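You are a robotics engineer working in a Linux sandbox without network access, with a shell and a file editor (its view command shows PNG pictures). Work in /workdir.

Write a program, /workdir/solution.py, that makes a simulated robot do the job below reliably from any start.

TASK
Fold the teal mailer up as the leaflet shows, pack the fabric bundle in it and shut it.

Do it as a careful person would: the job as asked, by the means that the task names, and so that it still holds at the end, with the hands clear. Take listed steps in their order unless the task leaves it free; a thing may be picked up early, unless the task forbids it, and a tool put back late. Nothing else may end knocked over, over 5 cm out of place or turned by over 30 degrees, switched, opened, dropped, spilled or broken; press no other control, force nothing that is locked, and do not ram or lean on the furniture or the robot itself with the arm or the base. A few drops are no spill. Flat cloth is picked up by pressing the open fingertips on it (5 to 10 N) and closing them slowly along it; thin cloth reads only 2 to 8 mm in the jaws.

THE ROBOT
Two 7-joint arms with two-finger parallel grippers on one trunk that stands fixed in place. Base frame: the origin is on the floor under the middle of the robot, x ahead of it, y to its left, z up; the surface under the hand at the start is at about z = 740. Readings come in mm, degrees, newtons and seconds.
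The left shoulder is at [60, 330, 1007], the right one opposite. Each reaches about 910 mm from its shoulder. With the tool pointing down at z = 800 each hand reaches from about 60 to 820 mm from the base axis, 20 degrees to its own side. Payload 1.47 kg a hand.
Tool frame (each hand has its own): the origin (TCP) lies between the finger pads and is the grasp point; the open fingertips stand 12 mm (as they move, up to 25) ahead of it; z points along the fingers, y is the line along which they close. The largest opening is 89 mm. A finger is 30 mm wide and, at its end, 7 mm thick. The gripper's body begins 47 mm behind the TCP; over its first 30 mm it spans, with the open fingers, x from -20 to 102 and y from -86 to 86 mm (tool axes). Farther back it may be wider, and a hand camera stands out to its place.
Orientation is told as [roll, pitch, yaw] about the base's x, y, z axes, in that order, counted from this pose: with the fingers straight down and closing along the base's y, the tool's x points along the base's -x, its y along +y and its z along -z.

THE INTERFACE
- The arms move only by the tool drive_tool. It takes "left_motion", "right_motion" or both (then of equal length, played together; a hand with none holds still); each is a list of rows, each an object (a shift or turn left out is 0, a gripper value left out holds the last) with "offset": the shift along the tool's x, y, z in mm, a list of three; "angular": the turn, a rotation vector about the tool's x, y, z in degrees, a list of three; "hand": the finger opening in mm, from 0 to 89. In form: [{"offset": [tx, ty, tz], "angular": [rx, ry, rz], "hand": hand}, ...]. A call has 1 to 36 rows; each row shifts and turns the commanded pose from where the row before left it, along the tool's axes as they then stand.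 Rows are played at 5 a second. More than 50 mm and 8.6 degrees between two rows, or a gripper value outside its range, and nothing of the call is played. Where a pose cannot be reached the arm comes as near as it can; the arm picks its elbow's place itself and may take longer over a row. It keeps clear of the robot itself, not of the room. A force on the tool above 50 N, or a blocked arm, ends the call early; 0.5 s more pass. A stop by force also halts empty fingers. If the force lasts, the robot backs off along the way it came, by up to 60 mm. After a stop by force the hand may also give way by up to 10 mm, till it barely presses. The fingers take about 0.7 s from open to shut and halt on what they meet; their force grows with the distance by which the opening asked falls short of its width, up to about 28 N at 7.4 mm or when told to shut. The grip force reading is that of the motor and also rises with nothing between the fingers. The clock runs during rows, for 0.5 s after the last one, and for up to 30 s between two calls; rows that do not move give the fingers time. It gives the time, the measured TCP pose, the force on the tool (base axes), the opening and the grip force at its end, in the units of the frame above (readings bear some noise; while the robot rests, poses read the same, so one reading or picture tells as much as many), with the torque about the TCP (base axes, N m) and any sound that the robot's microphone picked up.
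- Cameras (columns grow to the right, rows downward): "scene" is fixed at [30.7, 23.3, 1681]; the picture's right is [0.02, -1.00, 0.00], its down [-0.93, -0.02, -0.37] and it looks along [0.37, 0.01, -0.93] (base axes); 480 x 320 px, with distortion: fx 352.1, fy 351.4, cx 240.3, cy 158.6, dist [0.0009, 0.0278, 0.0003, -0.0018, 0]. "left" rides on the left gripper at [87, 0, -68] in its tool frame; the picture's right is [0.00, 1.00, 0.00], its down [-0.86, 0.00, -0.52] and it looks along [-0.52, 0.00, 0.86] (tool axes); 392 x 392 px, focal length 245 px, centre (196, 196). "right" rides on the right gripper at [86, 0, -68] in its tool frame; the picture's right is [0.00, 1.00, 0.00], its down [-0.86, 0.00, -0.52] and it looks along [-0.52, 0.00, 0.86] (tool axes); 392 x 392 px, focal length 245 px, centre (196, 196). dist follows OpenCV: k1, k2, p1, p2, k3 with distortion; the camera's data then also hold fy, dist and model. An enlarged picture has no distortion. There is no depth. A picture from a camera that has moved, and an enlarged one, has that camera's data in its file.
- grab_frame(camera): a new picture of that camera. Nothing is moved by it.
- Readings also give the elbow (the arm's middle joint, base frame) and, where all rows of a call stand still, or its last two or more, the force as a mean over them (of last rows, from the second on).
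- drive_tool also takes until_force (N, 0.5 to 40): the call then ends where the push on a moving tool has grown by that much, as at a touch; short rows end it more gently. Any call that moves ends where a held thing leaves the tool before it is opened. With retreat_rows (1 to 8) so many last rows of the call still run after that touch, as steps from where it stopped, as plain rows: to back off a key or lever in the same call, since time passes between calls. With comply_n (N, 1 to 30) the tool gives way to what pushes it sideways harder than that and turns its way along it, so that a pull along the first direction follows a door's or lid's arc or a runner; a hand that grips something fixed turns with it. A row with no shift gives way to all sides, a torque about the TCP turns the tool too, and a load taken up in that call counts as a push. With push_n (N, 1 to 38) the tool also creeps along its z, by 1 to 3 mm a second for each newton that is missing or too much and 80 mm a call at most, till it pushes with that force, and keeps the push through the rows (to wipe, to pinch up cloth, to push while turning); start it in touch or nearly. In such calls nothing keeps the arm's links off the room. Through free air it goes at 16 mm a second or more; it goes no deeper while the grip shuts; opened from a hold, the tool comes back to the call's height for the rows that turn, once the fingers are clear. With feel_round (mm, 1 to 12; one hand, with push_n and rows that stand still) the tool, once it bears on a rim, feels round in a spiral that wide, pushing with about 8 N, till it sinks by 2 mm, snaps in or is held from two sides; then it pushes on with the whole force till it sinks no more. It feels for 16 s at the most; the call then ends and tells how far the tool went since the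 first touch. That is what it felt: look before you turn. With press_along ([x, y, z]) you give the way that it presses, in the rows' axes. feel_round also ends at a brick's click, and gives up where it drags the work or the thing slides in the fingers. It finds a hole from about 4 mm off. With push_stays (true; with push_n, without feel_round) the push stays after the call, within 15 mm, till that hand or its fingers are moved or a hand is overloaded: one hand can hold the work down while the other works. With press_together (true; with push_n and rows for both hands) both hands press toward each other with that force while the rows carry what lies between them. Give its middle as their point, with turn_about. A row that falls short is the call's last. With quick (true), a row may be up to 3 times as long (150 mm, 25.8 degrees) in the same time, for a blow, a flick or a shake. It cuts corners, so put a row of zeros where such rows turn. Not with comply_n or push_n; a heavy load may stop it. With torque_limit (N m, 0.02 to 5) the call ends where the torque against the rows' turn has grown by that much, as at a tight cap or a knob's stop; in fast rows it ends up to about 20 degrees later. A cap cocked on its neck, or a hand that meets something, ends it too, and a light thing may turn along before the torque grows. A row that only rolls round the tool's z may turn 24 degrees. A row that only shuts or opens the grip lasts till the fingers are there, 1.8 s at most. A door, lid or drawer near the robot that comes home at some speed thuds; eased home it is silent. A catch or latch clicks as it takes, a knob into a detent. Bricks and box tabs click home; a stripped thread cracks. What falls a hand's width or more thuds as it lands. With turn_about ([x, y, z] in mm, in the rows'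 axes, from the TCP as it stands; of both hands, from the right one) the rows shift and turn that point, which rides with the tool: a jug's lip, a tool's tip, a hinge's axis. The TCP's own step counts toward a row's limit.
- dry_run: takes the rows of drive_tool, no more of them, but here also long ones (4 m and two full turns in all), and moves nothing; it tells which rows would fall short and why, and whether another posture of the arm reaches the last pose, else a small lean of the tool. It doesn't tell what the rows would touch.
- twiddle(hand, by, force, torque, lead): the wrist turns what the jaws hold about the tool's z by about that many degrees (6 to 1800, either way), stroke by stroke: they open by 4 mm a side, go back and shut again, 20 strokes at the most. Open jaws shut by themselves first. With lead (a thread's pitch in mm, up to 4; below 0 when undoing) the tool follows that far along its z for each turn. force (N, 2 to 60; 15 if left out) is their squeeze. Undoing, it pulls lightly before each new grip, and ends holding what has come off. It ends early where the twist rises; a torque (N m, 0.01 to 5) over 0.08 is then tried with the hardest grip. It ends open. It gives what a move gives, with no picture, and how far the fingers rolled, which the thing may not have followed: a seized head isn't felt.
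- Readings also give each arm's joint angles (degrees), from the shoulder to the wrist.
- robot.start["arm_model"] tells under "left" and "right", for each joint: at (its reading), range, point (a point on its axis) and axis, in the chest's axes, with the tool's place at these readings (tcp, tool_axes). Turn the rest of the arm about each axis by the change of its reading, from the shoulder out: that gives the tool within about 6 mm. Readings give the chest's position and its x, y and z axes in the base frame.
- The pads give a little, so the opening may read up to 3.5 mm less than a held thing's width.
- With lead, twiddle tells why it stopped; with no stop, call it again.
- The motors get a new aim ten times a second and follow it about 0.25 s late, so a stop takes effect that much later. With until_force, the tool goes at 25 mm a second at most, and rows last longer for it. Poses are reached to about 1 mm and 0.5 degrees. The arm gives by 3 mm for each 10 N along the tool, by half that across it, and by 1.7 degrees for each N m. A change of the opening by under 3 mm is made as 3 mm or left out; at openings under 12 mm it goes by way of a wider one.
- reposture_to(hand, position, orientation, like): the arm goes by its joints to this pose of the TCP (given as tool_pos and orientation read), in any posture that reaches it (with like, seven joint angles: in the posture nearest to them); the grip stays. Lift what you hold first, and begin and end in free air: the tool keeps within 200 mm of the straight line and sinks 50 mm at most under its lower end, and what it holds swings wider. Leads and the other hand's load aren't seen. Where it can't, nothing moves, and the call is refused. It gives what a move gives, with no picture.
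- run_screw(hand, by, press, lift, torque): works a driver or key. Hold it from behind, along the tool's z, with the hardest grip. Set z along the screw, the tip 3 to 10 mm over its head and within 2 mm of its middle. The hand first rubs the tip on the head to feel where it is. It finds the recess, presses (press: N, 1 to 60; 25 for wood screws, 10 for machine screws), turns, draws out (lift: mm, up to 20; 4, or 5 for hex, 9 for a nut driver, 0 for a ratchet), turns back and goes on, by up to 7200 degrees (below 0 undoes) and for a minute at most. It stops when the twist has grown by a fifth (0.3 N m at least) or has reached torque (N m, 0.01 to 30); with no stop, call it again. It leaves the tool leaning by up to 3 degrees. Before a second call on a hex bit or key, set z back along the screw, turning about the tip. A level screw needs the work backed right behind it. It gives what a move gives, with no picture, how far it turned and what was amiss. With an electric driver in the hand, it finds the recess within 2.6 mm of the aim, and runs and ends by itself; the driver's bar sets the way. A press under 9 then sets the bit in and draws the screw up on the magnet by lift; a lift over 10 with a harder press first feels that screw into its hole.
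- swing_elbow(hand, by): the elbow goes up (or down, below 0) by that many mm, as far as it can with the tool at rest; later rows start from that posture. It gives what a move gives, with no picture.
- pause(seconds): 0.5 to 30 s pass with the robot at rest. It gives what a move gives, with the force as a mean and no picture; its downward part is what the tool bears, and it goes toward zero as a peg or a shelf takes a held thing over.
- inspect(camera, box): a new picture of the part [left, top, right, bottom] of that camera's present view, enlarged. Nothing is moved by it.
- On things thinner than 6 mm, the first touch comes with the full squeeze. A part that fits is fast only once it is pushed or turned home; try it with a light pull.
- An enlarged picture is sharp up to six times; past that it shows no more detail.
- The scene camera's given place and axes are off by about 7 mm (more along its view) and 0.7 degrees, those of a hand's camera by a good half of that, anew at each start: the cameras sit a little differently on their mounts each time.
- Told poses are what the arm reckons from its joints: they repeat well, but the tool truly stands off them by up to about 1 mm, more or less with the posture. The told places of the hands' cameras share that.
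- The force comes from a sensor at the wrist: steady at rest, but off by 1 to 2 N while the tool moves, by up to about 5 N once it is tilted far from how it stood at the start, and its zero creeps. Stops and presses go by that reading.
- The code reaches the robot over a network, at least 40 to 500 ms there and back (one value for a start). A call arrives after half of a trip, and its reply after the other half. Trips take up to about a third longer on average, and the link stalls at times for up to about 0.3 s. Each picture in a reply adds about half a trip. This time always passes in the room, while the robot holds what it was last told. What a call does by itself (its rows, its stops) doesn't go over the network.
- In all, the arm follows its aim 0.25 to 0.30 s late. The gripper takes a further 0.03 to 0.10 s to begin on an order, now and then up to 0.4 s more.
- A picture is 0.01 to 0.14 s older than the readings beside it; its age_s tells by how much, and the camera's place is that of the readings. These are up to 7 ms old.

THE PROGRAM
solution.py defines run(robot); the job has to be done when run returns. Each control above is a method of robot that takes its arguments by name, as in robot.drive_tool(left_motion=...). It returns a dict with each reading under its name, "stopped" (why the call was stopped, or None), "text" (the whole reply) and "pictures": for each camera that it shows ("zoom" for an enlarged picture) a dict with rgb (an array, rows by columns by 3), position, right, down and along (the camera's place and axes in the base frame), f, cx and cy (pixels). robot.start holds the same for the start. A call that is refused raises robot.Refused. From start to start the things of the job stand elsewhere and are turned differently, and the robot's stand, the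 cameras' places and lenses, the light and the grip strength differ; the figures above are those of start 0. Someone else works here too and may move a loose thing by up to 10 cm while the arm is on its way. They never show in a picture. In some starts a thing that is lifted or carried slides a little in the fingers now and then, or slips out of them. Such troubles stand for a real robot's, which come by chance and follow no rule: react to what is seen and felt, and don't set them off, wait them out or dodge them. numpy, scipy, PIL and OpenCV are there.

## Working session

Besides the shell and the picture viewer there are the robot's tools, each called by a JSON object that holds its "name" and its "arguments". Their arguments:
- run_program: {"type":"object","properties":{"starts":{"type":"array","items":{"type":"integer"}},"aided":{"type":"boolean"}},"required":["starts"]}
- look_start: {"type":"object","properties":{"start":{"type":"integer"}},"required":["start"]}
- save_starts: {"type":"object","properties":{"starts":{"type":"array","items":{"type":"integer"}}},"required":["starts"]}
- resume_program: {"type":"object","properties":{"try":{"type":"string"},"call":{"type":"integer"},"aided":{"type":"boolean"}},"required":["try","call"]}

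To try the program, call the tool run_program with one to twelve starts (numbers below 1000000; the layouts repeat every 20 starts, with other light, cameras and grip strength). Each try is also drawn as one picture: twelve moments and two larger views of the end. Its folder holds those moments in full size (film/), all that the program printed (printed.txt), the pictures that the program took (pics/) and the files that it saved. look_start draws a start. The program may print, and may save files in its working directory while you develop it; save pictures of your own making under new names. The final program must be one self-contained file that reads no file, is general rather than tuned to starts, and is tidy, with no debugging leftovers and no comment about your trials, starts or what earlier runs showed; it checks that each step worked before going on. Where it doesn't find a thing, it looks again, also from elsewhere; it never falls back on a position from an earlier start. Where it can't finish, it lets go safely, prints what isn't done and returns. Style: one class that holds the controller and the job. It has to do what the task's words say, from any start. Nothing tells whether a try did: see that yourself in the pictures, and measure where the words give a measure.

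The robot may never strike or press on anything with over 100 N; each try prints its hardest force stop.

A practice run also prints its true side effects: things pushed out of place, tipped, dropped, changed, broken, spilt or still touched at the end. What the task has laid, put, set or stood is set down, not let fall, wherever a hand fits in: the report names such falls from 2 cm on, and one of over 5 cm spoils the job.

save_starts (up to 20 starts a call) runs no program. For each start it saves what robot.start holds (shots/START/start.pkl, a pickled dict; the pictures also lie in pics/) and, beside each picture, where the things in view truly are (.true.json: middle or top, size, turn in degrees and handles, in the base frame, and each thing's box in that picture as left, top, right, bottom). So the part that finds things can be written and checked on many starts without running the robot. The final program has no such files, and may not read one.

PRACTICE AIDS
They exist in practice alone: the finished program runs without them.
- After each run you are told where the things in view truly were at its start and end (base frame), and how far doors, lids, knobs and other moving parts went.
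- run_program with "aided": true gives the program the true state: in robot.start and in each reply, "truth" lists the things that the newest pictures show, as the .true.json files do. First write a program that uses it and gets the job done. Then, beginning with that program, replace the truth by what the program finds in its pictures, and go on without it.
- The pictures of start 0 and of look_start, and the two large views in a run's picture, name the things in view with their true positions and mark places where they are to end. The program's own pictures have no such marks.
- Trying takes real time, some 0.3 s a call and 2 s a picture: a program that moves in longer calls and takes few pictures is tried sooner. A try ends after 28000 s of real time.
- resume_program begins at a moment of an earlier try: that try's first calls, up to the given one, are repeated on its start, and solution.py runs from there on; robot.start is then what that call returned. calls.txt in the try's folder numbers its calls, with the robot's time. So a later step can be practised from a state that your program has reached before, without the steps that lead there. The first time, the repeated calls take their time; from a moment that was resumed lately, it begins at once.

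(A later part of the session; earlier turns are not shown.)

{"name": "resume_program", "arguments": {"try": "032_start15", "call": 93, "aided": true}}

```text
start 15: the program ran to its end; ended at 256 s after 26 calls; force stops 0; side effects: club box is still touched; picture: runs/038_start15/film.png
truly, at the start (base frame, mm): teal mailer middle [398.0, 80.0, 741.0], turned -92.0 degrees; fabric bundle middle [529.0, -235.0, 755.0], turned 160.0 degrees; teal mailer inside top [402.0, 80.0, 743.0], turned -92.0 degrees; teal mailer left outer wall middle [402.0, 207.0, 741.0], turned to 0.0 degrees (shut 90.0, open 0.0); teal mailer left back ear middle [478.0, 201.0, 741.0], turned to 0.0 degrees (shut 90.0, open 0.0); teal mailer left wall top middle [403.0, 234.0, 741.0], turned to 0.0 degrees (shut 90.0, open 0.0); teal mailer left inner wall middle [403.0, 260.0, 741.0], turned to 0.0 degrees (shut 90.0, open 0.0); teal mailer left front ear middle [325.0, 206.0, 741.0], turned to -0.0 degrees (shut 90.0, open 0.0); teal mailer back wall middle [475.0, 78.0, 741.0], turned to -0.0 degrees (shut 90.0, open 0.0); teal mailer right inner wall middle [392.0, -100.0, 741.0], turned to 0.0 degrees (shut 90.0, open 0.0); teal mailer left lid wing middle [556.0, 184.0, 741.0], turned to 0.0 degrees (shut 90.0, open 0.0); teal mailer right wall top middle [393.0, -74.0, 741.0], turned to 0.0 degrees (shut 90.0, open 0.0); teal mailer front wall middle [320.0, 83.0, 741.0], turned to 0.0 degrees (shut 90.0, open 0.0); teal mailer right back ear middle [470.0, -45.0, 741.0], turned to 0.0 degrees (shut 90.0, open 0.0); teal mailer right outer wall middle [394.0, -47.0, 741.0], turned to 0.0 degrees (shut 90.0, open 0.0); teal mailer lid middle [551.0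, 75.0, 741.0], turned to -0.0 degrees (shut 90.0, open 0.0)
truly, at the end (base frame, mm): teal mailer middle [368.0, 60.0, 741.0], turned -93.0 degrees; fabric bundle middle [529.0, -235.0, 755.0], turned 160.0 degrees; teal mailer inside top [372.0, 60.0, 743.0], turned -93.0 degrees; teal mailer front wall middle [310.0, 63.0, 764.0], turned to 78.8 degrees (shut 90.0, open 0.0); teal mailer back wall middle [426.0, 57.0, 765.0], turned to 79.3 degrees (shut 90.0, open 0.0); teal mailer right front ear middle [327.0, -41.0, 768.0], turned to 82.9 degrees (shut 90.0, open 0.0); teal mailer right back ear middle [398.0, -44.0, 768.0], turned to 85.5 degrees (shut 90.0, open 0.0); teal mailer lid middle [433.0, 56.0, 840.0], turned to 7.9 degrees (shut 90.0, open 0.0); teal mailer left inner wall middle [377.0, 228.0, 779.0], turned to 3.2 degrees (shut 90.0, open 0.0); teal mailer left front ear middle [338.0, 164.0, 768.0], turned to 84.7 degrees (shut 90.0, open 0.0); teal mailer left back ear middle [409.0, 159.0, 768.0], turned to 85.9 degrees (shut 90.0, open 0.0); teal mailer right outer wall middle [362.0, -67.0, 742.0], turned to 0.1 degrees (shut 90.0, open 0.0); teal mailer left wall top middle [376.0, 210.0, 760.0], turned to 20.4 degrees (shut 90.0, open 0.0); teal mailer left outer wall middle [375.0, 185.0, 750.0], turned to 20.6 degrees (shut 90.0, open 0.0); teal mailer right lid wing middle [428.0, -52.0, 842.0], turned to 0.1 degrees (shut 90.0, open 0.0); teal mailer left lid wing middle [439.0, 165.0, 842.0], turned to 0.1 degrees (shut 90.0, open 0.0)
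truly, parts that move: teal mailer left outer wall turns from 90 (shut) to 0 (open) degrees: 0 at the start, 0 to 44.7 on the way, 20.6 at the end; teal mailer left back ear turns from 90 (shut) to 0 (open) degrees: 0 at the start, 0 to 85.9 on the way, 85.9 at the end; teal mailer left wall top turns from 90 (shut) to 0 (open) degrees: 0 at the start, 0 to 42.6 on the way, 20.4 at the end; teal mailer left inner wall turns from 90 (shut) to 0 (open) degrees: 0 at the start, 0 to 14.9 on the way, 3.2 at the end; teal mailer left front ear turns from 90 (shut) to 0 (open) degrees: -0 at the start, -0 to 84.7 on the way, 84.7 at the end; teal mailer back wall turns from 90 (shut) to 0 (open) degrees: -0 at the start, -0 to 79.3 on the way, 79.3 at the end; teal mailer right inner wall turns from 90 (shut) to 0 (open) degrees: 0 at the start, 0 to 0 on the way, 0 at the end; teal mailer left lid wing turns from 90 (shut) to 0 (open) degrees: 0 at the start, 0 to 0.1 on the way, 0.1 at the end
44.28156503718307
[  0.  197.7   6.2] [2.4 9.  0. ] [2.4, 1.6, 1.2]
[  0.  196.4  13. ] [1.6 8.  0.5] [3.0, 5.1, 4.6]
[  0.  194.1  19.6] [0.6 9.3 1.8] [0.2, 12.3, 12.1]
[  0.  183.   19.5] [0.5 4.2 0.7] [12.3, 13.9, 12.2]
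[ -0.  171.   19.5] [0.3 4.3 1.4] [17.1, 20.5, 14.4]
[ -0.  159.   19.5] [0.2 2.4 0.8] [15.7, 39.0, 12.3]
[ -0.  147.   19.5] [0.5 4.  0.6] [22.3, 42.5, 10.9]
[  0.  135.   19.5] [0.3 2.8 0.2] [40.8, 30.6, 5.1]
[  0. 128.  16.] [-3.6 10.1  8.5] [44.7, 29.1, 3.5]
[  0. 128.  14.] [-1.8 12.5 10.3] [41.8, 32.3, 3.1]
free l[  0.3 261.7  98.3]F[ 0.1  0.1 -0.3] r[ -4.5 -11.8  28.9]F[-0.7 -2.7 26.2] [ 0. -1.] -93.0 BW=79 FW=79 LBE=86 LFE=85 LIW=3 LOW=21 LWT=20 L=8 RBE=86 RFE=83
```

```bash
cd /workdir; ls; cat dev/lib.py
```

```text
__pycache__
a.png
all.png
b.png
dev
mk.sh
pics
runs
shots
show.sh
solution.py
start0
import numpy as np, cv2, pickle
from scipy.spatial.transform import Rotation as Rot, Slerp
np.set_printoptions(precision=1,suppress=True,linewidth=200)
R0=np.diag([-1.,1.,-1.])
A=lambda *a: np.array(a,float)
def rpy(r,p,y): return Rot.from_euler('xyz',[r,p,y],degrees=True).as_matrix()@R0
def to_rpy(R): return Rot.from_matrix(R@R0).as_euler('xyz',degrees=True)
def rot(ax,deg): 
    ax=np.asarray(ax,float); return Rot.from_rotvec(ax/np.linalg.norm(ax)*np.radians(deg)).as_matrix()
class Dev:
    def __init__(s,robot):
        s.r=robot; s.last=dict(robot.start); s.n=0
        s.cmd={}; s.log=[]
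        for h in ('left','right'): s.sync(h)
        s.T={}
        s.note(robot.start)
    def note(s,r):
        if r.get('pictures') and r.get('truth'): s.T={t['name'].replace('teal mailer ',''):t for t in r['truth']}
        for k,v in r.items(): s.last[k]=v
    def pose(s,h): return np.array(s.last[h+'_tool_pos'],float), rpy(*s.last[h+'_orientation'])
    def sync(s,h): s.cmd[h]=s.pose(h)
    def force(s,h): return np.array(s.last[h+'_force'])
    def plan(s,h,way,step=40,ang=8):
        p,R=s.cmd[h]; out=[]
        for w in way:
            q,Q=w[0],w[1]; g=w[2] if len(w)>2 else None
            n=w[3] if len(w)>3 else None
            q=p if q is None else np.array(q,float); Q=R if Q is None else Q
            rv=Rot.from_matrix(R.T@Q).as_rotvec()
            k=max(1,int(np.ceil(max(np.linalg.norm(q-p)/step,np.degrees(np.linalg.norm(rv))/ang))),n or 1)
            for i in range(1,k+1):
                out.append((p+(q-p)*i/k,R@Rot.from_rotvec(rv*i/k).as_matrix(),g))
            p,R=q,Q
        return out
    def rows(s,h,pl):
        p,R=s.cmd[h]; out=[]
        for q,Q,g in pl:
            d={'offset':(R.T@(q-p)).tolist(),'angular':np.degrees(Rot.from_matrix(R.T@Q).as_rotvec()).tolist()}
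            if g is not None: d['hand']=float(g)
            out.append(d); p,R=q,Q
        return out
    def go(s,left=None,right=None,step=40,ang=8,show=False,**kw):
        pl={h:s.plan(h,w,step,ang) for h,w in (('left',left),('right',right)) if w}
        n=max(len(v) for v in pl.values())
        for h in pl: pl[h]+= [pl[h][-1]]*(n-len(pl[h]))
        for i in range(0,n,36):
            a={h+'_motion':s.rows(h,pl[h][i:i+36]) for h in pl}
            r=s.r.drive_tool(**a,**kw); s.note(r); s.n+=1
            if show: print(r['text'])
            for l in r['text'].split('\n'):
                if ('reach' in l or 'sound' in l or 'click' in l or 'short' in l) : print('!!',l[:170])
            for h in pl: s.cmd[h]=pl[h][i:i+36][-1][:2]
            s.log.append(f"{s.n} t{r['t']} "+' '.join(f"{h[0]}{'*' if h in pl else ' '} {A(*r[h+'_tool_pos'])-s.cmd[h][0]} F{s.force(h)} g{r[h+'_opening']}" for h in s.cmd)+' '+r['text'].replace('\n',' | ')[:0]); open('log.txt','w').write('\n'.join(s.log))
            if r['stopped'] or kw.get('push_n') or kw.get('comply_n'):
                if r['stopped']: print('STOP',r['stopped'])
                for h in pl: s.sync(h)
                if r['stopped']: break
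        return r
    def look(s,cam='scene'):
        r=s.r.grab_frame(camera=cam); s.note(r); return r['pictures'][cam]
    def zoom(s,cam,box):
        r=s.r.inspect(camera=cam,box=[int(b) for b in box]); s.note(r); return r['pictures']['zoom']
    def zoom_at(s,P,half,cam='scene'):
        c=s.r.start['pictures'][cam] if 'pictures' in s.r.start and cam in s.r.start['pictures'] else s.cam0
        d=np.array(P,float)-c['position']; z=d@c['along']
        u=c['cx']+c['f']*(d@c['right'])/z; v=c['cy']+c['f']*(d@c['down'])/z
        w=half*c['f']/z
        return s.zoom(cam,[max(0,u-1.5*w),max(0,v-w),min(480,u+1.5*w),min(320,v+w)])
    def angles(s):
        ab=lambda n:''.join(w[0] for w in n.split()).upper()
        return ' '.join(f"{ab(n)}={t['now']:.0f}" for n,t in sorted(s.T.items()) if 'now' in t and abs(t['now'])>0.4)
    def st(s,tag=''):
        m=s.T.get('teal mailer',{})
        print(tag,'t',s.last['t'],*[f"{h[0].upper()} {A(*s.last[h+'_tool_pos'])} F{s.force(h)} g{s.last[h+'_opening']}" for h in ('left','right')],'|',m.get('centre'),m.get('yaw'),m.get('tilt'),s.angles())
def tipz(g):
    c=(g/2-9)/55.0
    return 55*np.sqrt(1-c*c)-29.9
def at(P,R,g,y=0.0,x=0.0,back=0.0):
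    "TCP such that the tool point (x, y, tip-back) is at P"
    return np.array(P,float)-R@A(x,y,tipz(g)-back)
class Frame:
    def __init__(s,x,y,yaw,z=740.):
        s.o=A(x,y,z); s.yaw=yaw; s.M=rot([0,0,1],yaw)
    def p(s,u,v,z): return s.o+s.M@A(u,v,z)
    def R(s,r,p,y): return s.M@rpy(r,p,y)
    def inv(s,P): return s.M.T@(np.array(P,float)-s.o)
PIV={'back wall':(54,0),'front wall':(-54,0),'left back ear':(78.2,99.8),'right back ear':(78.2,-99.8),'left front ear':(-78.2,99.8),'right front ear':(-78.2,-99.8),
 'left inner wall':(0,157),'right inner wall':(0,-157),'left lid wing':(151.7,92),'right lid wing':(151.7,-92),'left outer wall':(0,103.2),'right outer wall':(0,-103.2),
 'left wall top':(0,150.2),'right wall top':(0,-150.2),'lid':(101,0),'tuck flap':(205.7,0)}
def true_frame(T):
    a=np.array([PIV[n] for n in T if n in PIV]+[(0,0)]);b=np.array([T[n]['pivot'][:2] for n in T if n in PIV]+[T['teal mailer']['centre'][:2]])
    a0,b0=a-a.mean(0),b-b.mean(0)
    y=np.arctan2((a0[:,0]*b0[:,1]-a0[:,1]*b0[:,0]).sum(),(a0*b0).sum())
    c=b.mean(0)-np.array([[np.cos(y),-np.sin(y)],[np.sin(y),np.cos(y)]])@a.mean(0)
    return Frame(c[0],c[1],np.degrees(y))
def hand(F,yaw,lean=0,az=0):
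    "tool down, turned by yaw, its top leaning by lean toward azimuth az (mailer frame)"
    return F.M@rot([-np.sin(np.radians(az)),np.cos(np.radians(az)),0],lean)@rpy(0,0,yaw)
SG={'left':1,'right':-1}
def turn_way(d,h,P,yaw0,yaw1,g=None):
    n=max(1,int(abs(yaw1-yaw0)//80)+1); p0=d.cmd[h][0]
    return [(p0+(np.array(P)-p0)*i/n,rpy(0,0,yaw0+(yaw1-yaw0)*i/n),g) for i in range(1,n+1)]
def cur_yaw(d,h):
    y=to_rpy(d.cmd[h][1])[2]
    return (y+35)%360-35 if h=='left' else -((-y+35)%360-35)
def push(d,h,n,along=(0,0,-1),rows=6,**kw):
    R=d.cmd[h][1]
    return d.go(**{h:[(None,None,None,rows)]},push_n=n,press_along=(R.T@A(*along)).tolist(),**kw)
def home(d):
    for h in SG:
        r=d.r.reposture_to(hand=h,position=[400,SG[h]*230,980],orientation=[0,0,0],like=[18,-10,0,130,0,60,-162]); d.note(r); d.sync(h)
def wait(n=2): return (None,None,None,n)
def hold(d,h,P,R,g,force=18,x=0):
    "press the fingertips on P till the force is there"
    d.go(**{h:[(at(P+[0,0,30],R,g,x=x),R,g),(at(P+[0,0,3],R,g,x=x),None,None,3),(at(P-[0,0,3],R,g,x=x),None,None,3),wait()]})
    for i in range(4):
        f=d.force(h)
        if f[2]>force-2.5: break
        d.go(**{h:[(d.cmd[h][0]+A(0,0,-min(4,(force-f[2])/3.)),None,None,2),wait()]})
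def cage(d,F,G):
    k=1 if F.yaw>G.yaw else -1; g=60; Z=-1.2
    def pose(F,h,out,z):
        s=SG[h]; R=hand(F,180,5.5,90*s); return at(F.p(s*k*(70+out),s*(153+out),z),R,g,y=-s*g/2),R
    d.go(**{h:turn_way(d,h,pose(F,h,12,100)[0],cur_yaw(d,h),F.yaw+180*SG[h],g)+[pose(F,h,12,12)] for h in SG})
    d.go(**{h:[pose(F,h,12,Z)+(None,3),pose(F,h,0,Z)+(None,4)] for h in SG}); print('in',*[(A(*d.last[h+'_tool_pos'])-d.cmd[h][0],d.force(h)) for h in SG])
    n=int(max(np.linalg.norm(F.o-G.o)/10,abs(F.yaw-G.yaw)/3))+2
    Fs=[Frame(*(F.o+(G.o-F.o)*i/n)[:2],F.yaw+(G.yaw-F.yaw)*i/n) for i in range(1,n+1)]
    d.go(**{h:[pose(f,h,0,Z) for f in Fs]+[wait()] for h in SG}); print('cage',*[(A(*d.last[h+'_tool_pos'])-d.cmd[h][0],d.force(h)) for h in SG])
    d.go(**{h:[pose(G,h,8,1)+(None,2),pose(G,h,8,150)] for h in SG})
    d.look(); T=true_frame(d.T); print('caged',T.o-G.o,round(T.yaw-G.yaw,2)); return T
def bear(d,**want):
    "lower the hands till each presses with its force"
    for i in range(6):
        w={h:[(d.cmd[h][0]-A(0,0,np.clip((n-d.force(h)[2])/3.5,1,4)),None,None,1),wait(2)] for h,n in want.items() if d.force(h)[2]<n*.85}
        if not w: break
        d.go(**w)
def cage(d,F,G):
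    k=1 if F.yaw>G.yaw else -1; g=60; Z={h:-1. for h in SG}
    def pose(F,h,out,z):
        s=SG[h]; R=hand(F,180,5.5,90*s); return at(F.p(s*k*(70+out),s*(153+out),z),R,g,y=-s*g/2),R
    d.go(**{h:turn_way(d,h,pose(F,h,12,100)[0],cur_yaw(d,h),F.yaw+180*SG[h],g)+[pose(F,h,12,12),pose(F,h,12,-1)+(None,3),wait()] for h in SG})
    bear(d,left=5,right=5)
    for h in SG: Z[h]=d.cmd[h][0][2]-pose(F,h,12,0)[0][2]
    n=int(max(np.linalg.norm(F.o-G.o)/10,abs(F.yaw-G.yaw)/3))+2
    Fs=[Frame(*(F.o+(G.o-F.o)*i/n)[:2],F.yaw+(G.yaw-F.yaw)*i/n) for i in range(1,n+1)]
    d.go(**{h:[pose(F,h,0,Z[h])+(None,4)]+[pose(f,h,0,Z[h]) for f in Fs]+[wait()] for h in SG}); print('cage',Z,*[(A(*d.last[h+'_tool_pos'])-d.cmd[h][0],d.force(h)) for h in SG])
    d.go(**{h:[pose(G,h,8,1)+(None,2),pose(G,h,8,150)] for h in SG})
    d.look(); T=true_frame(d.T); print('caged',T.o-G.o,round(T.yaw-G.yaw,2)); return T
def rep(d,F,tag,pic=None,half=170):
    if pic is not None: d.zoom_at(F.p(*pic),half)
    m=d.T.get('teal mailer')
    print(tag,*[f"{h[0]}{F.inv(d.last[h+'_tool_pos'])}F{d.force(h)}" for h in SG],*((F.inv(m['centre'])[:2] if m else '',m and m['yaw'],d.angles()) if pic is not None else ()))
class Flap:
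    "finger side against a flap: hinge point (u,v), outward azimuth az, length L"
    def __init__(s,d,F,h,H,az,L,yaw,g):
        s.__dict__.update(locals()); s.n=A(np.cos(np.radians(az)),np.sin(np.radians(az)),0)
        s.x=15 if abs((yaw-az+180)%360-180)<90 else -15
    def pose(s,r,z,lean=0):
        R=hand(s.F,s.yaw,lean,s.az); return at(s.F.p(*(A(*s.H,0)+s.n*r)[:2],z),R,s.g,x=s.x),R,s.g
    def arc(s,a,r,drop=0,lean=0):
        c,n=np.cos(np.radians(a)),np.sin(np.radians(a))
        return s.pose(r*c+1.5*n,1.5+r*n-1.5*c-drop,lean)
    def go(s,way,**kw): return s.d.go(**{s.h:way},**kw)
    def seat(s):
        s.go([s.pose(s.L+8,20),s.pose(s.L+8,5)+(3,),s.pose(s.L+8,-.5)+(3,),wait()]); bear(s.d,**{s.h:3})
        s.z0=s.d.cmd[s.h][0][2]-s.pose(0,0)[0][2]

def base(d,F=None):
    d.look(); T=d.T
    a,b=A(*T['left outer wall']['pivot']),A(*T['right outer wall']['pivot']); e=a-b
    c=A(*T['teal mailer']['centre']); y=np.degrees(np.arctan2(-e[0],e[1]))
    return Frame(*((a+b)/2+c)[:2]/2,y)
class Flap:
    "finger side against a flap: hinge point (u,v), outward azimuth az, length L"
    def __init__(s,d,F,h,H,az,L,yaw,g):
        s.__dict__.update(locals()); s.n=A(np.cos(np.radians(az)),np.sin(np.radians(az)),0); s.e=np.cross([0,0,1],s.n)
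        s.k=1 if abs((yaw-az+180)%360-180)<90 else -1
    def pose(s,r,z,lean=0,roll=0,skew=0):
        R=s.F.M@rot([0,0,1],skew)@rot(s.e,lean)@rot(s.n,roll)@rpy(0,0,s.yaw)
        return at(s.F.p(*(A(*s.H,0)+s.n*r-s.e*(s.g/2+5))[:2],z),R,s.g,x=15*s.k,y=-s.k*(s.g/2+5)),R,s.g
    def arc(s,a,r,drop=0,lean=0,roll=0,skew=0):
        c,n=np.cos(np.radians(a)),np.sin(np.radians(a))
        return s.pose(r*c+1.5*n+drop*np.tan(np.radians(-lean)),1.5+r*n-1.5*c-drop,lean,roll,skew)
    def go(s,way,**kw): return s.d.go(**{s.h:way},**kw)
    def seat(s,skew=0):
        r=s.L+7+s.g*np.radians(skew)
        s.go([s.pose(r,20,skew=skew),wait()]); s.d.sync(s.h)
        s.go([s.pose(r,5,skew=skew)+(3,),s.pose(r,-1,skew=skew)+(3,),wait()]); bear(s.d,**{s.h:3})
        s.z0=s.d.cmd[s.h][0][2]-s.pose(0,0)[0][2]
class Holder:
    def __init__(s,d,F,h,u,v,yaw,lean,az,g,force):
        s.__dict__.update(locals()); s.R=hand(F,yaw,lean,az); s.x=(15 if abs((yaw-az)%360-180)<90 else -15) if lean else 0
        d.go(**{h:[s.pose(25)+(4,),s.pose(3)+(3,),s.pose(-3)+(3,),wait()]}); bear(d,**{h:force})
    def pose(s,z): return at(s.F.p(s.u,s.v,z),s.R,s.g,x=s.x),s.R,s.g
    def free(s,z=25):
        s.d.go(**{s.h:[(s.pose(3)[0],None,min(89,s.g+8),3),(s.pose(z)[0],None)]})
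import os
def variant(): return int(os.getcwd().split('start')[-1])//20
def unit(az,el=0):
    a,e=np.radians(az),np.radians(el); return A(np.cos(a)*np.cos(e),np.sin(a)*np.cos(e),np.sin(e))
def fingers(g,which=(-1,1),top=45):
    "points on the fingers, tool frame"
    return np.array([(x,k*(g/2+t*(6+.42*s)),tipz(g)-s) for k in which for x in np.linspace(-15,15,16) for t in (0,1) for s in np.arange(0,top,1.5)])
class Hinge:
    "flap of length L on a hinge through P (box frame): out = its way when flat, inn = the way it folds"
    def __init__(s,F,P,out,inn,L): s.F=F; s.P=F.p(*P); s.out=F.M@A(*out); s.inn=F.M@A(*inn); s.L=L
    def axes(s,a):
        c,n=np.cos(np.radians(a)),np.sin(np.radians(a)); return c*s.out+n*s.inn, n*s.out-c*s.inn
    def lay(s,a,r,R,g,ref=(0,0),gap=0,which=(-1,1)):
        "pose with the fingers against the outer face, tip point ref at radius r"
        e,n=s.axes(a); q=(fingers(g,which)-A(*ref,tipz(g)))@R.T
        m=q@e+r<=s.L
        return at(s.P+e*r+n*(1.5+gap-(q[m]@n).min()),R,g,x=ref[0],y=ref[1]),R,g
    def pt(s,a,r,off=1.5):
        e,n=s.axes(a); return s.P+e*r+n*off
def push_to(d,h,way,n,k,tol=.15,tries=5):
    "step along way till the hand pushes with n"
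    way=np.array(way,float)
    for i in range(tries):
        f=-d.force(h)@way
        if abs(f-n)<max(1,tol*n): break
        d.go(**{h:[(d.cmd[h][0]+way*np.clip((n-f)/k,-4,4),None,None,2),wait(1)]})
class Hold:
    def __init__(s,d,F,h,u,v,yaw,lean,az,g):
        s.__dict__.update(locals()); s.R=hand(F,yaw,lean,az); s.x=(15 if abs((yaw-az)%360-180)<90 else -15) if lean else 0; s.z=s.R[:,2]
    def pose(s,z,deep=0): return at(s.F.p(s.u,s.v,z),s.R,s.g,x=s.x)+s.z*deep,s.R,s.g
    def way(s,n,z0=25): return [s.pose(z0),s.pose(4)+(4,),s.pose(3,n/2.6)+(3,)]
    def firm(s,n):
        for i in range(4):
            f=s.d.force(s.h)[2]
            if f>.87*n: break
            s.d.go(**{s.h:[(s.d.cmd[s.h][0]+s.z*min(4,(n-f)/2.4),None,None,2),wait(1)]})
    def down(s,n,z0=25): s.d.go(**{s.h:s.way(n,z0)+[wait(1)]}); s.firm(n); return s
    def off(s,z=25): return [(s.pose(3)[0],None,min(89,s.g+8),3),(s.pose(z)[0],None,None,2)]
    def free(s,z=25): s.d.go(**{s.h:s.off(z)})
import re
def _go(s,left=None,right=None,step=40,ang=8,**kw):
    pl={h:s.plan(h,w,step,ang) for h,w in (('left',left),('right',right)) if w}
    n=max(len(v) for v in pl.values())
    for h in pl: pl[h]+= [pl[h][-1]]*(n-len(pl[h]))
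    tries=0
    while len(next(iter(pl.values()))):
        r=s.r.drive_tool(**{h+'_motion':s.rows(h,pl[h][:36]) for h in pl},**kw); s.note(r); s.n+=1; old=dict(s.cmd)
        for l in r['text'].split('\n'):
            if ('reach' in l or 'sound' in l or 'click' in l or 'short' in l) : print('!!',l[:170])
        for h in pl: s.cmd[h]=pl[h][:36][-1][:2]
        s.log.append(f"{s.n} t{r['t']} "+' '.join(f"{h[0]}{'*' if h in pl else ' '} {A(*r[h+'_tool_pos'])-s.cmd[h][0]} F{s.force(h)} g{r[h+'_opening']}" for h in s.cmd)); open('log.txt','w').write('\n'.join(s.log))
        if r['stopped']:
            print('STOP',r['stopped'][:90])
            for h in SG: s.sync(h)
            if 'held thing' not in r['stopped'] or tries>3: break
            tries+=1; k=max(0,int(re.search(r'row (\d+)',r['stopped']).group(1))-1); rest={}
            for h in SG:
                w=pl[h][k:] if h in pl else [old[h]+(None,)]*len(next(iter(pl.values()))[k:])
                rest[h]=s.plan(h,[w[0]+(3,)],1e9,1e9)+w[1:]
            pl=rest
        else: pl={h:v[36:] for h,v in pl.items()}
    if kw.get('push_n') or kw.get('comply_n'):
        for h in pl: s.sync(h)
    return r
Dev.go=_go
def firm(d,h,n,tries=4):
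    "press straight down with n, with no force to the side"
    z=d.cmd[h][1][:,2]
    for i in range(tries):
        f=d.force(h); side=A(f[0],f[1],0)
        if abs(f[2]-n)<.12*n and np.linalg.norm(side)<.12*n: break
        d.go(**{h:[(d.cmd[h][0]+z*np.clip((n-f[2])/2.4,-5,5)+side/2.2,None,None,2),wait(1)]})
Hold.firm=lambda s,n: firm(s.d,s.h,n)
def lay(s,a,r,R,g,ref=(0,0),gap=0,which=(-1,1),top=45):
    e,n=s.axes(a); q=(fingers(g,which,top)-A(*ref,tipz(g)))@R.T
    m=q@e+r<=s.L
    return at(s.P+e*r+n*(1.5+gap-(q[m]@n).min()),R,g,x=ref[0],y=ref[1]),R,g
Hinge.lay=lay
def resume(robot):
    d=Dev(robot); d.cam0=None; d.cam0=d.look(); return d
def _zoom_at(s,P,half,cam='scene'):
    c=getattr(s,'cam0',None) or s.r.start['pictures'][cam]
    d=np.array(P,float)-c['position']; z=d@c['along']
    u=c['cx']+c['f']*(d@c['right'])/z; v=c['cy']+c['f']*(d@c['down'])/z
    w=half*c['f']/z
    return s.zoom(cam,[max(0,u-1.5*w),max(0,v-w),min(480,u+1.5*w),min(320,v+w)])
Dev.zoom_at=_zoom_at
def base(d,F=None):
    d.look(); T={n:t for n,t in d.T.items() if n in ('front wall','back wall','left outer wall','right outer wall','teal mailer')}
    if 'teal mailer' not in T: print('no base'); return F
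    if 'left outer wall' in T or 'right outer wall' in T: return true_frame(T)
    c=T['teal mailer']; return Frame(*c['centre'][:2],c['yaw']+90)
OTHER={'left':'right','right':'left'}
def fly(d,F,top=240,**to):
    "to: hand=(pose, yaw): up, over (turning at the hand's own side) and down to the pose"
    ways={}
    for h,(w,yaw) in to.items():
        p=d.cmd[h][0]; y0=cur_yaw(d,h); y1=F.yaw+yaw; z=max(p[2],F.o[2]+top); way=[(A(p[0],p[1],z),rpy(0,0,y0))]
        if abs(y1-y0)>40:
            q=F.p(10,200*SG[h],0); q[2]=z; n=int(abs(y1-y0)//80)+1; way+=[(q,None)]+[(q,rpy(0,0,y0+(y1-y0)*i/n)) for i in range(1,n+1)]
        ways[h]=way+[(A(w[0][0],w[0][1],z),w[1],w[2]),w]
    d.go(step=48,ang=8.4,**ways)
def fly(d,F,top=240,**to):
    "to: hand=(pose, yaw): up, over (turning at the hand's own side) and down to the pose"
    turn=[h for h in to if abs(F.yaw+to[h][1]-cur_yaw(d,h))>60]; z=F.o[2]+top
    if turn:
        d.go(step=48,**{h:[(A(*d.cmd[h][0][:2],max(d.cmd[h][0][2],z)),None),(F.p(10,210*SG[h],290),rpy(0,0,cur_yaw(d,h)))] for h in turn})
        for h in turn:
            y=F.yaw+to[h][1]; r=d.r.reposture_to(hand=h,position=F.p(10,210*SG[h],290).tolist(),orientation=[0,0,(y+180)%360-180],like=[18,-10,0,130,0,60,-162+abs(y)]); d.note(r); d.sync(h)
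            print('reposture',h,r['t'],r.get(h+'_joint angles'))
    ways={}
    for h,(w,yaw) in to.items():
        p=d.cmd[h][0]; ways[h]=[(A(p[0],p[1],max(p[2],z)),None),(A(w[0][0],w[0][1],z),w[1],w[2]),w]
    d.go(step=48,ang=8.4,**ways)
```

```bash
cd /workdir; cat dev/s1.py; cat dev/s2.py; cat dev/s3.py; cat dev/m.py; cat mk.sh show.sh
```

```text
def front(d,F,ph='left',hh='right'):
    g=89; U=F.M[:,0]; see=(0,0,30); k=SG[ph]; go=lambda p=None,h=None: d.go(**{ph:p,hh:h})
    H=Hold(d,F,hh,78,0,180,25,0,89); R=hand(F,0,2,0); P=lambda u,z,R=R: (at(F.p(u,0,z),R,g,x=-15),R,g)
    go(turn_way(d,ph,F.p(-130,100*k,130),cur_yaw(d,ph),F.yaw,g)+[P(-108,25)],turn_way(d,hh,F.p(110,-80*k,130),cur_yaw(d,hh),F.yaw-180*k,89)+[H.pose(40)])
    d.sync('left'); d.sync('right'); H.down(20)
    go([P(-108,4)+(3,),P(-108,-2)+(2,),wait(1)]); push_to(d,ph,(0,0,-1),3,2.5)
    z=d.cmd[ph][0][2]-P(0,0)[0][2]; n=9
    go([P(-101,z+.3)+(2,),P(-101+n/2,z+.8)+(3,),wait(1)]); push_to(d,ph,U,n,1.8); rep(d,F,'edge')
    r=54-F.inv(d.cmd[ph][0]+R@A(-15,0,tipz(g)))[0]; print('r',r,'z',z)
    B=Hinge(F,(54,0,1.5),(-1,0,0),(0,0,1),155); arc=lambda a,r: (at(B.pt(a,r,1.5-z),R,g,x=-15),R,g)
    go([arc(a,r) for a in list(np.arange(1.5,16,1.5))+list(np.arange(17,36,2))]+[wait(1)]); rep(d,F,'35')
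    go([arc(a,r) for a in np.arange(32,19,-3)]+[arc(17,r+3),arc(14,r+6),arc(13,r+9),arc(13,162),wait(1)])
    R=hand(F,0,26,180); W=Hinge(F,(-54,0,1.5),(-1,0,0),(0,0,1),47)
    go([P(-112,25,R),P(-104,15.5,R),P(-90,15.5,R)+(3,),wait(1)])
    H2=Hold(d,F,hh,0,0,180,25,0,89)
    go(None,H.off(25)+[H2.pose(25)])
    go([wait(3),P(-84,18,R)+(3,),P(-80,21,R)+(3,),wait(1)],[H2.pose(15),H2.pose(3)+(4,),H2.pose(3,7)+(3,),wait(1)]); H2.firm(18)
    L=lambda a: W.lay(a,34,hand(F,0,np.interp(a,(90,150),(26,5)),180),g,ref=(-15,0))
    go([L(a) for a in list(range(54,97,6))+list(range(85,34,-10))])
    go(None,H2.off(10)); F=base(d); W=Hinge(F,(-54,0,1.5),(-1,0,0),(0,0,1),47)
    H3=Hold(d,F,hh,35,0,180,25,0,89);  H3.down(18,10)
    go([L(a) for a in range(42,151,6)]+[wait(1)]); a=150
    while a<165 and np.linalg.norm(d.force(ph))<16: a+=3; go([L(a),wait(1)])
    rep(d,F,f'over {a}',see)
    go([L(b) for b in range(a-8,74,-10)]+[P(-80,70,R)])
    H3.free(90)
def back(d,F,ph='left',hh='right'):
    g=89; see=(60,0,70); k=SG[ph]; v=-10*k; C=Hinge(F,(54,v,1.5),(1,0,0),(0,0,1),194); go=lambda p=None,h=None: d.go(**{ph:p,hh:h})
    H=Hold(d,F,hh,0,-182*k,180-90*k,25,-90*k,89); R=hand(F,0,8,0); P=lambda u,z: (at(F.p(u,v,z),R,g,x=15),R,g)
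    go([(F.p(-90,60*k,130),hand(F,0)),(F.p(100,100*k,130),None)],turn_way(d,hh,F.p(0,-200*k,130),F.yaw-180*k,F.yaw-270*k,89)+[H.pose(40)]); d.sync(hh); H.down(18)
    L=lambda a,r,lean: C.lay(a,r,hand(F,0,lean,0),g,ref=(15,0))
    go([P(256,90),P(254,8)+(4,),P(241,8)+(3,),wait(1)])
    go([(at(C.pt(a,190)+R[:,2]*24,R,g,x=15),R,g) for a in range(12,73,4)]+[wait(1)])
    M=lambda a: L(a,np.interp(a,(90,150),(165,75)),np.interp(a,(75,120),(8,0)))
    go([M(a) for a in range(80,151,5)]+[wait(1)]); a=150
    while a<168 and np.linalg.norm(d.force(ph))<20: a+=3; go([M(a),wait(1)])
    rep(d,F,f'over {a}',see,230)
    go([M(b) for b in range(a-6,69,-8)]+[P(130,230)])
    H.free(100); d.look(); print(d.angles())
def ear_way(F,h,k,w=83):
    "k=1 back ear, -1 front ear"
    s=SG[h]; up=A(k*np.cos(np.radians(w)),0,np.sin(np.radians(w))); inn=A(-k*up[2],0,k*up[0])
    E=Hinge(F,A(54*k,99.8*s,1.5)+up*16,(0,s,0),inn,52); out=[]
    for a in range(-30,163,8):
        lean=np.interp(a,(100,160),(28,32)) if k>0 else np.interp(a,(20,100),(0,10)); az=np.interp(a,(15,100),(90,165)) if k>0 else 110
        R=hand(F,270*s,lean,az*s); p=E.lay(a,38+9*np.cos(np.radians(a)),R,0,top=24)[0]
        p[2]+=F.o[2]+(20 if k>0 else 17)-(p+R[:,2]*tipz(0))[2]
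        out.append((p,R,0))
    return out
def ears(d,F,h):
    s=SG[h]; o=OTHER[h]; go=lambda p=None,q=None: d.go(**{h:p,o:q}); see=(0,60*s,40)
    H=Hold(d,F,o,-5,-22*s,-270*s,20,-125*s,0)
    up=lambda w,z,v=0,u=0: (w[0]+F.M@A(u,v*s,z),w[1],0)
    W=ear_way(F,h,1)
    fly(d,F,**{h:(up(W[0],30,45),270*s),o:(H.pose(30),-270*s)})
    d.sync(h); d.sync(o); H.down(27); rep(d,F,'held')
    go([up(W[0],0,15)]+W+[wait(1)]); rep(d,F,'back ear',see)
    V=ear_way(F,h,-1)
    go(W[-2:-10:-2]+[up(W[-10],45,15,-10),up(V[0],55),up(V[0],0)+(3,)]+V+[wait(1)]); rep(d,F,'front ear',see)
    go(V[-2:-10:-2]+[up(V[-10],60,10),up(V[-10],100,60)]); H.free(100); rep(d,F,'done',see)
def chain(F,h,t1,t2,u=0):
    s=SG[h]; D=lambda a: A(0,s*np.cos(np.radians(a)),np.sin(np.radians(a)))
    return Hinge(F,A(u,103.2*s,1.5)+47*D(t1)+6.8*D(t1+t2),(0,s,0),(0,0,1),50)
def roll_way(F,h,u=-3):
    s=SG[h]; out=[]
    for t1,psi in [(a,np.interp(a,(35,90),(60,70))) for a in range(34,90,8)]+[(90,b) for b in range(70,181,10)]:
        W=chain(F,h,t1,np.interp(psi,(50,110),(40,85)),u)
        lean=np.interp(psi,(100,170),(18,0)); R=hand(F,s*(lean*.7+np.interp(t1,(50,90),(12,0))),lean,90*s)
        for g in range(54,5,-1):
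            p=W.lay(t1+psi,36,R,g,ref=(0,-s*g/2),which=(-s,))[0]
            if t1<90 or ((p+fingers(g,(s,))@R.T-F.o)@F.M[:,1]*s).min()<106: break
        out.append((p,R,g))
    return out
def side(d,F,h):
    s=SG[h]; o=OTHER[h]; go=lambda p=None,q=None: d.go(**{h:p,o:q}); see=(0,100*s,30); V=F.M[:,1]*s
    H=Hold(d,F,o,0,-22*s,-270*s,14,-125*s,0); R=hand(F,270*s,-2,90*s); P=lambda v,z,R=R: (at(F.p(0,v*s,z),R,0,x=-15),R,0)
    fly(d,F,top=130,**{h:(P(212,25),270*s),o:(H.pose(30),-270*s)})
    d.sync(h); d.sync(o); H.down(27)
    go([P(212,4)+(3,),P(212,-2)+(2,),wait(1)]); push_to(d,h,(0,0,-1),3,2.5)
    z=d.cmd[h][0][2]-P(0,0)[0][2]; n=11
    go([P(204,z)+(2,),P(204-n/1.4,z)+(3,),wait(1)]); push_to(d,h,-V,n,1.4); rep(d,F,'edge')
    r=s*F.inv(d.cmd[h][0]+R@A(-15,0,tipz(0)))[1]-153.6; print('r',r,'z',z)
    B=Hinge(F,(0,153.6*s,1.5),(0,s,0),(0,0,1),50); lean=lambda a: hand(F,270*s,a,90*s)
    arc=lambda a: (at(B.pt(a,r,1.5-z),lean(np.interp(a,(10,50),(-2,10))),0,x=-15),lean(np.interp(a,(10,50),(-2,10))),0)
    go([arc(a) for a in range(4,85,4)]+[wait(1)]); rep(d,F,'84',see,110)
    go([P(185,42,lean(14)),P(205,30,lean(20)),P(205,13,lean(24)),P(170,13,lean(24))+(4,),wait(1)]); rep(d,F,'root',see,110)
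    C=Hinge(F,(0,103.2*s,1.5),(0,s,0),(0,0,1),50)
    root=lambda a: (at(C.pt(a,np.interp(a,(12,60,100),(60,58,52)),0),lean(np.interp(a,(50,100),(24,8))),0,x=-15),lean(np.interp(a,(50,100),(24,8))),0)
    go([root(a) for a in range(12,55,6)]+[wait(1)]); rep(d,F,'55',see,110)
    go([root(a) for a in range(60,97,6)]+[wait(1)]); rep(d,F,'96',see,110)
    go([root(a) for a in range(86,45,-10)]+[P(175,60,lean(15))+(3,)]); rep(d,F,'free',see,110)
def roll(d,F,h):
    s=SG[h]; o=OTHER[h]; go=lambda p=None,q=None: d.go(**{h:p,o:q}); see=(0,100*s,30); V=F.M[:,1]*s
    W=roll_way(F,h)
    fly(d,F,top=150,**{h:((W[0][0]+V*15,)+W[0][1:],24*s)}); d.sync(h)
    for a,b in ((0,10),(10,14),(14,17),(17,19)): go(W[a:b]+[wait(1)]); rep(d,F,f'roll {b} g{d.last[h+"_opening"]}',see,110)
    go([(None,None,0,4)]); rep(d,F,f'shut g{d.last[h+"_opening"]}',see,110)
    go([(None,None,30,3),(d.cmd[h][0]+A(0,0,80),None)]); rep(d,F,'done',see,110)
def run(robot):
    d=resume(robot); F=base(d); h='left'; R=hand(F,270,-2,90); d.cmd[h]=(d.cmd[h][0]-A(0.2,3,0.4),R)
    firm(d,'right',27); push_to(d,h,-F.M[:,1],8,1.4)
    r=F.inv(d.cmd[h][0]+R@A(-15,0,tipz(0)))[1]-153.6; print(r)
    B=Hinge(F,(0,153.6,1.5),(0,1,0),(0,0,1),50); W=[]; lean=lambda a: hand(F,270,a,90); P=lambda v,z,R: (at(F.p(0,v,z),R,0,x=-15),R,0)
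    for a in range(3,28,3):
        R=lean(np.interp(a,(6,24),(-2,16))); W.append((at(B.pt(a,r,2.3),R,0,x=-15),R,0))
    W+=[P(v,19.5,R) for v in range(191,130,-4)]+[P(128,z,R) for z in (18,16,14)]
    for i in range(0,len(W),3):
        d.go(left=W[i:i+3]); d.look()
        print(F.inv(d.cmd[h][0]+d.cmd[h][1]@A(-15,0,tipz(0))),d.force(h),[d.T.get(n,{}).get('now') for n in ('left outer wall','left wall top','left inner wall')])
    d.go(left=[P(200,25,R)+(8,),P(240,80,R)]); rep(d,F,'free',(0,100,30),110)
#!/bin/bash
cd /workdir; cat dev/lib.py "$@" > solution.py; python3 -m py_compile solution.py
#!/bin/bash
# montage of the zoom / other pictures of the last run: show.sh cols [pattern] [from] [to]
cd /workdir; d=${RUN:-$(ls -d runs/* | tail -1)}
python3 - "$d" "$@" <<'P'
import sys,glob,cv2,numpy as np,os
d=sys.argv[1];cols=int(sys.argv[2]);pat=sys.argv[3] if len(sys.argv)>3 else '*'
fs=[f for f in sorted(glob.glob(f'{d}/pics/{pat}.png')) if not os.path.basename(f).startswith('000')]
a=int(sys.argv[4]) if len(sys.argv)>4 else 0;b=int(sys.argv[5]) if len(sys.argv)>5 else None
fs=fs[a:b];ims=[]
for f in fs:
    im=cv2.imread(f);im=(255*(im/255.)**.75).astype(np.uint8);cv2.putText(im,os.path.basename(f)[:-4],(4,14),0,.5,(0,255,255),1);ims.append(im)
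H=max(i.shape[0] for i in ims);W=max(i.shape[1] for i in ims)
ims=[cv2.copyMakeBorder(i,0,H-i.shape[0],0,W-i.shape[1],0) for i in ims]
while len(ims)%cols: ims.append(ims[0]*0)
cv2.imwrite('a.png',np.vstack([np.hstack(ims[i:i+cols]) for i in range(0,len(ims),cols)]))
print(d,len(fs))
P
```

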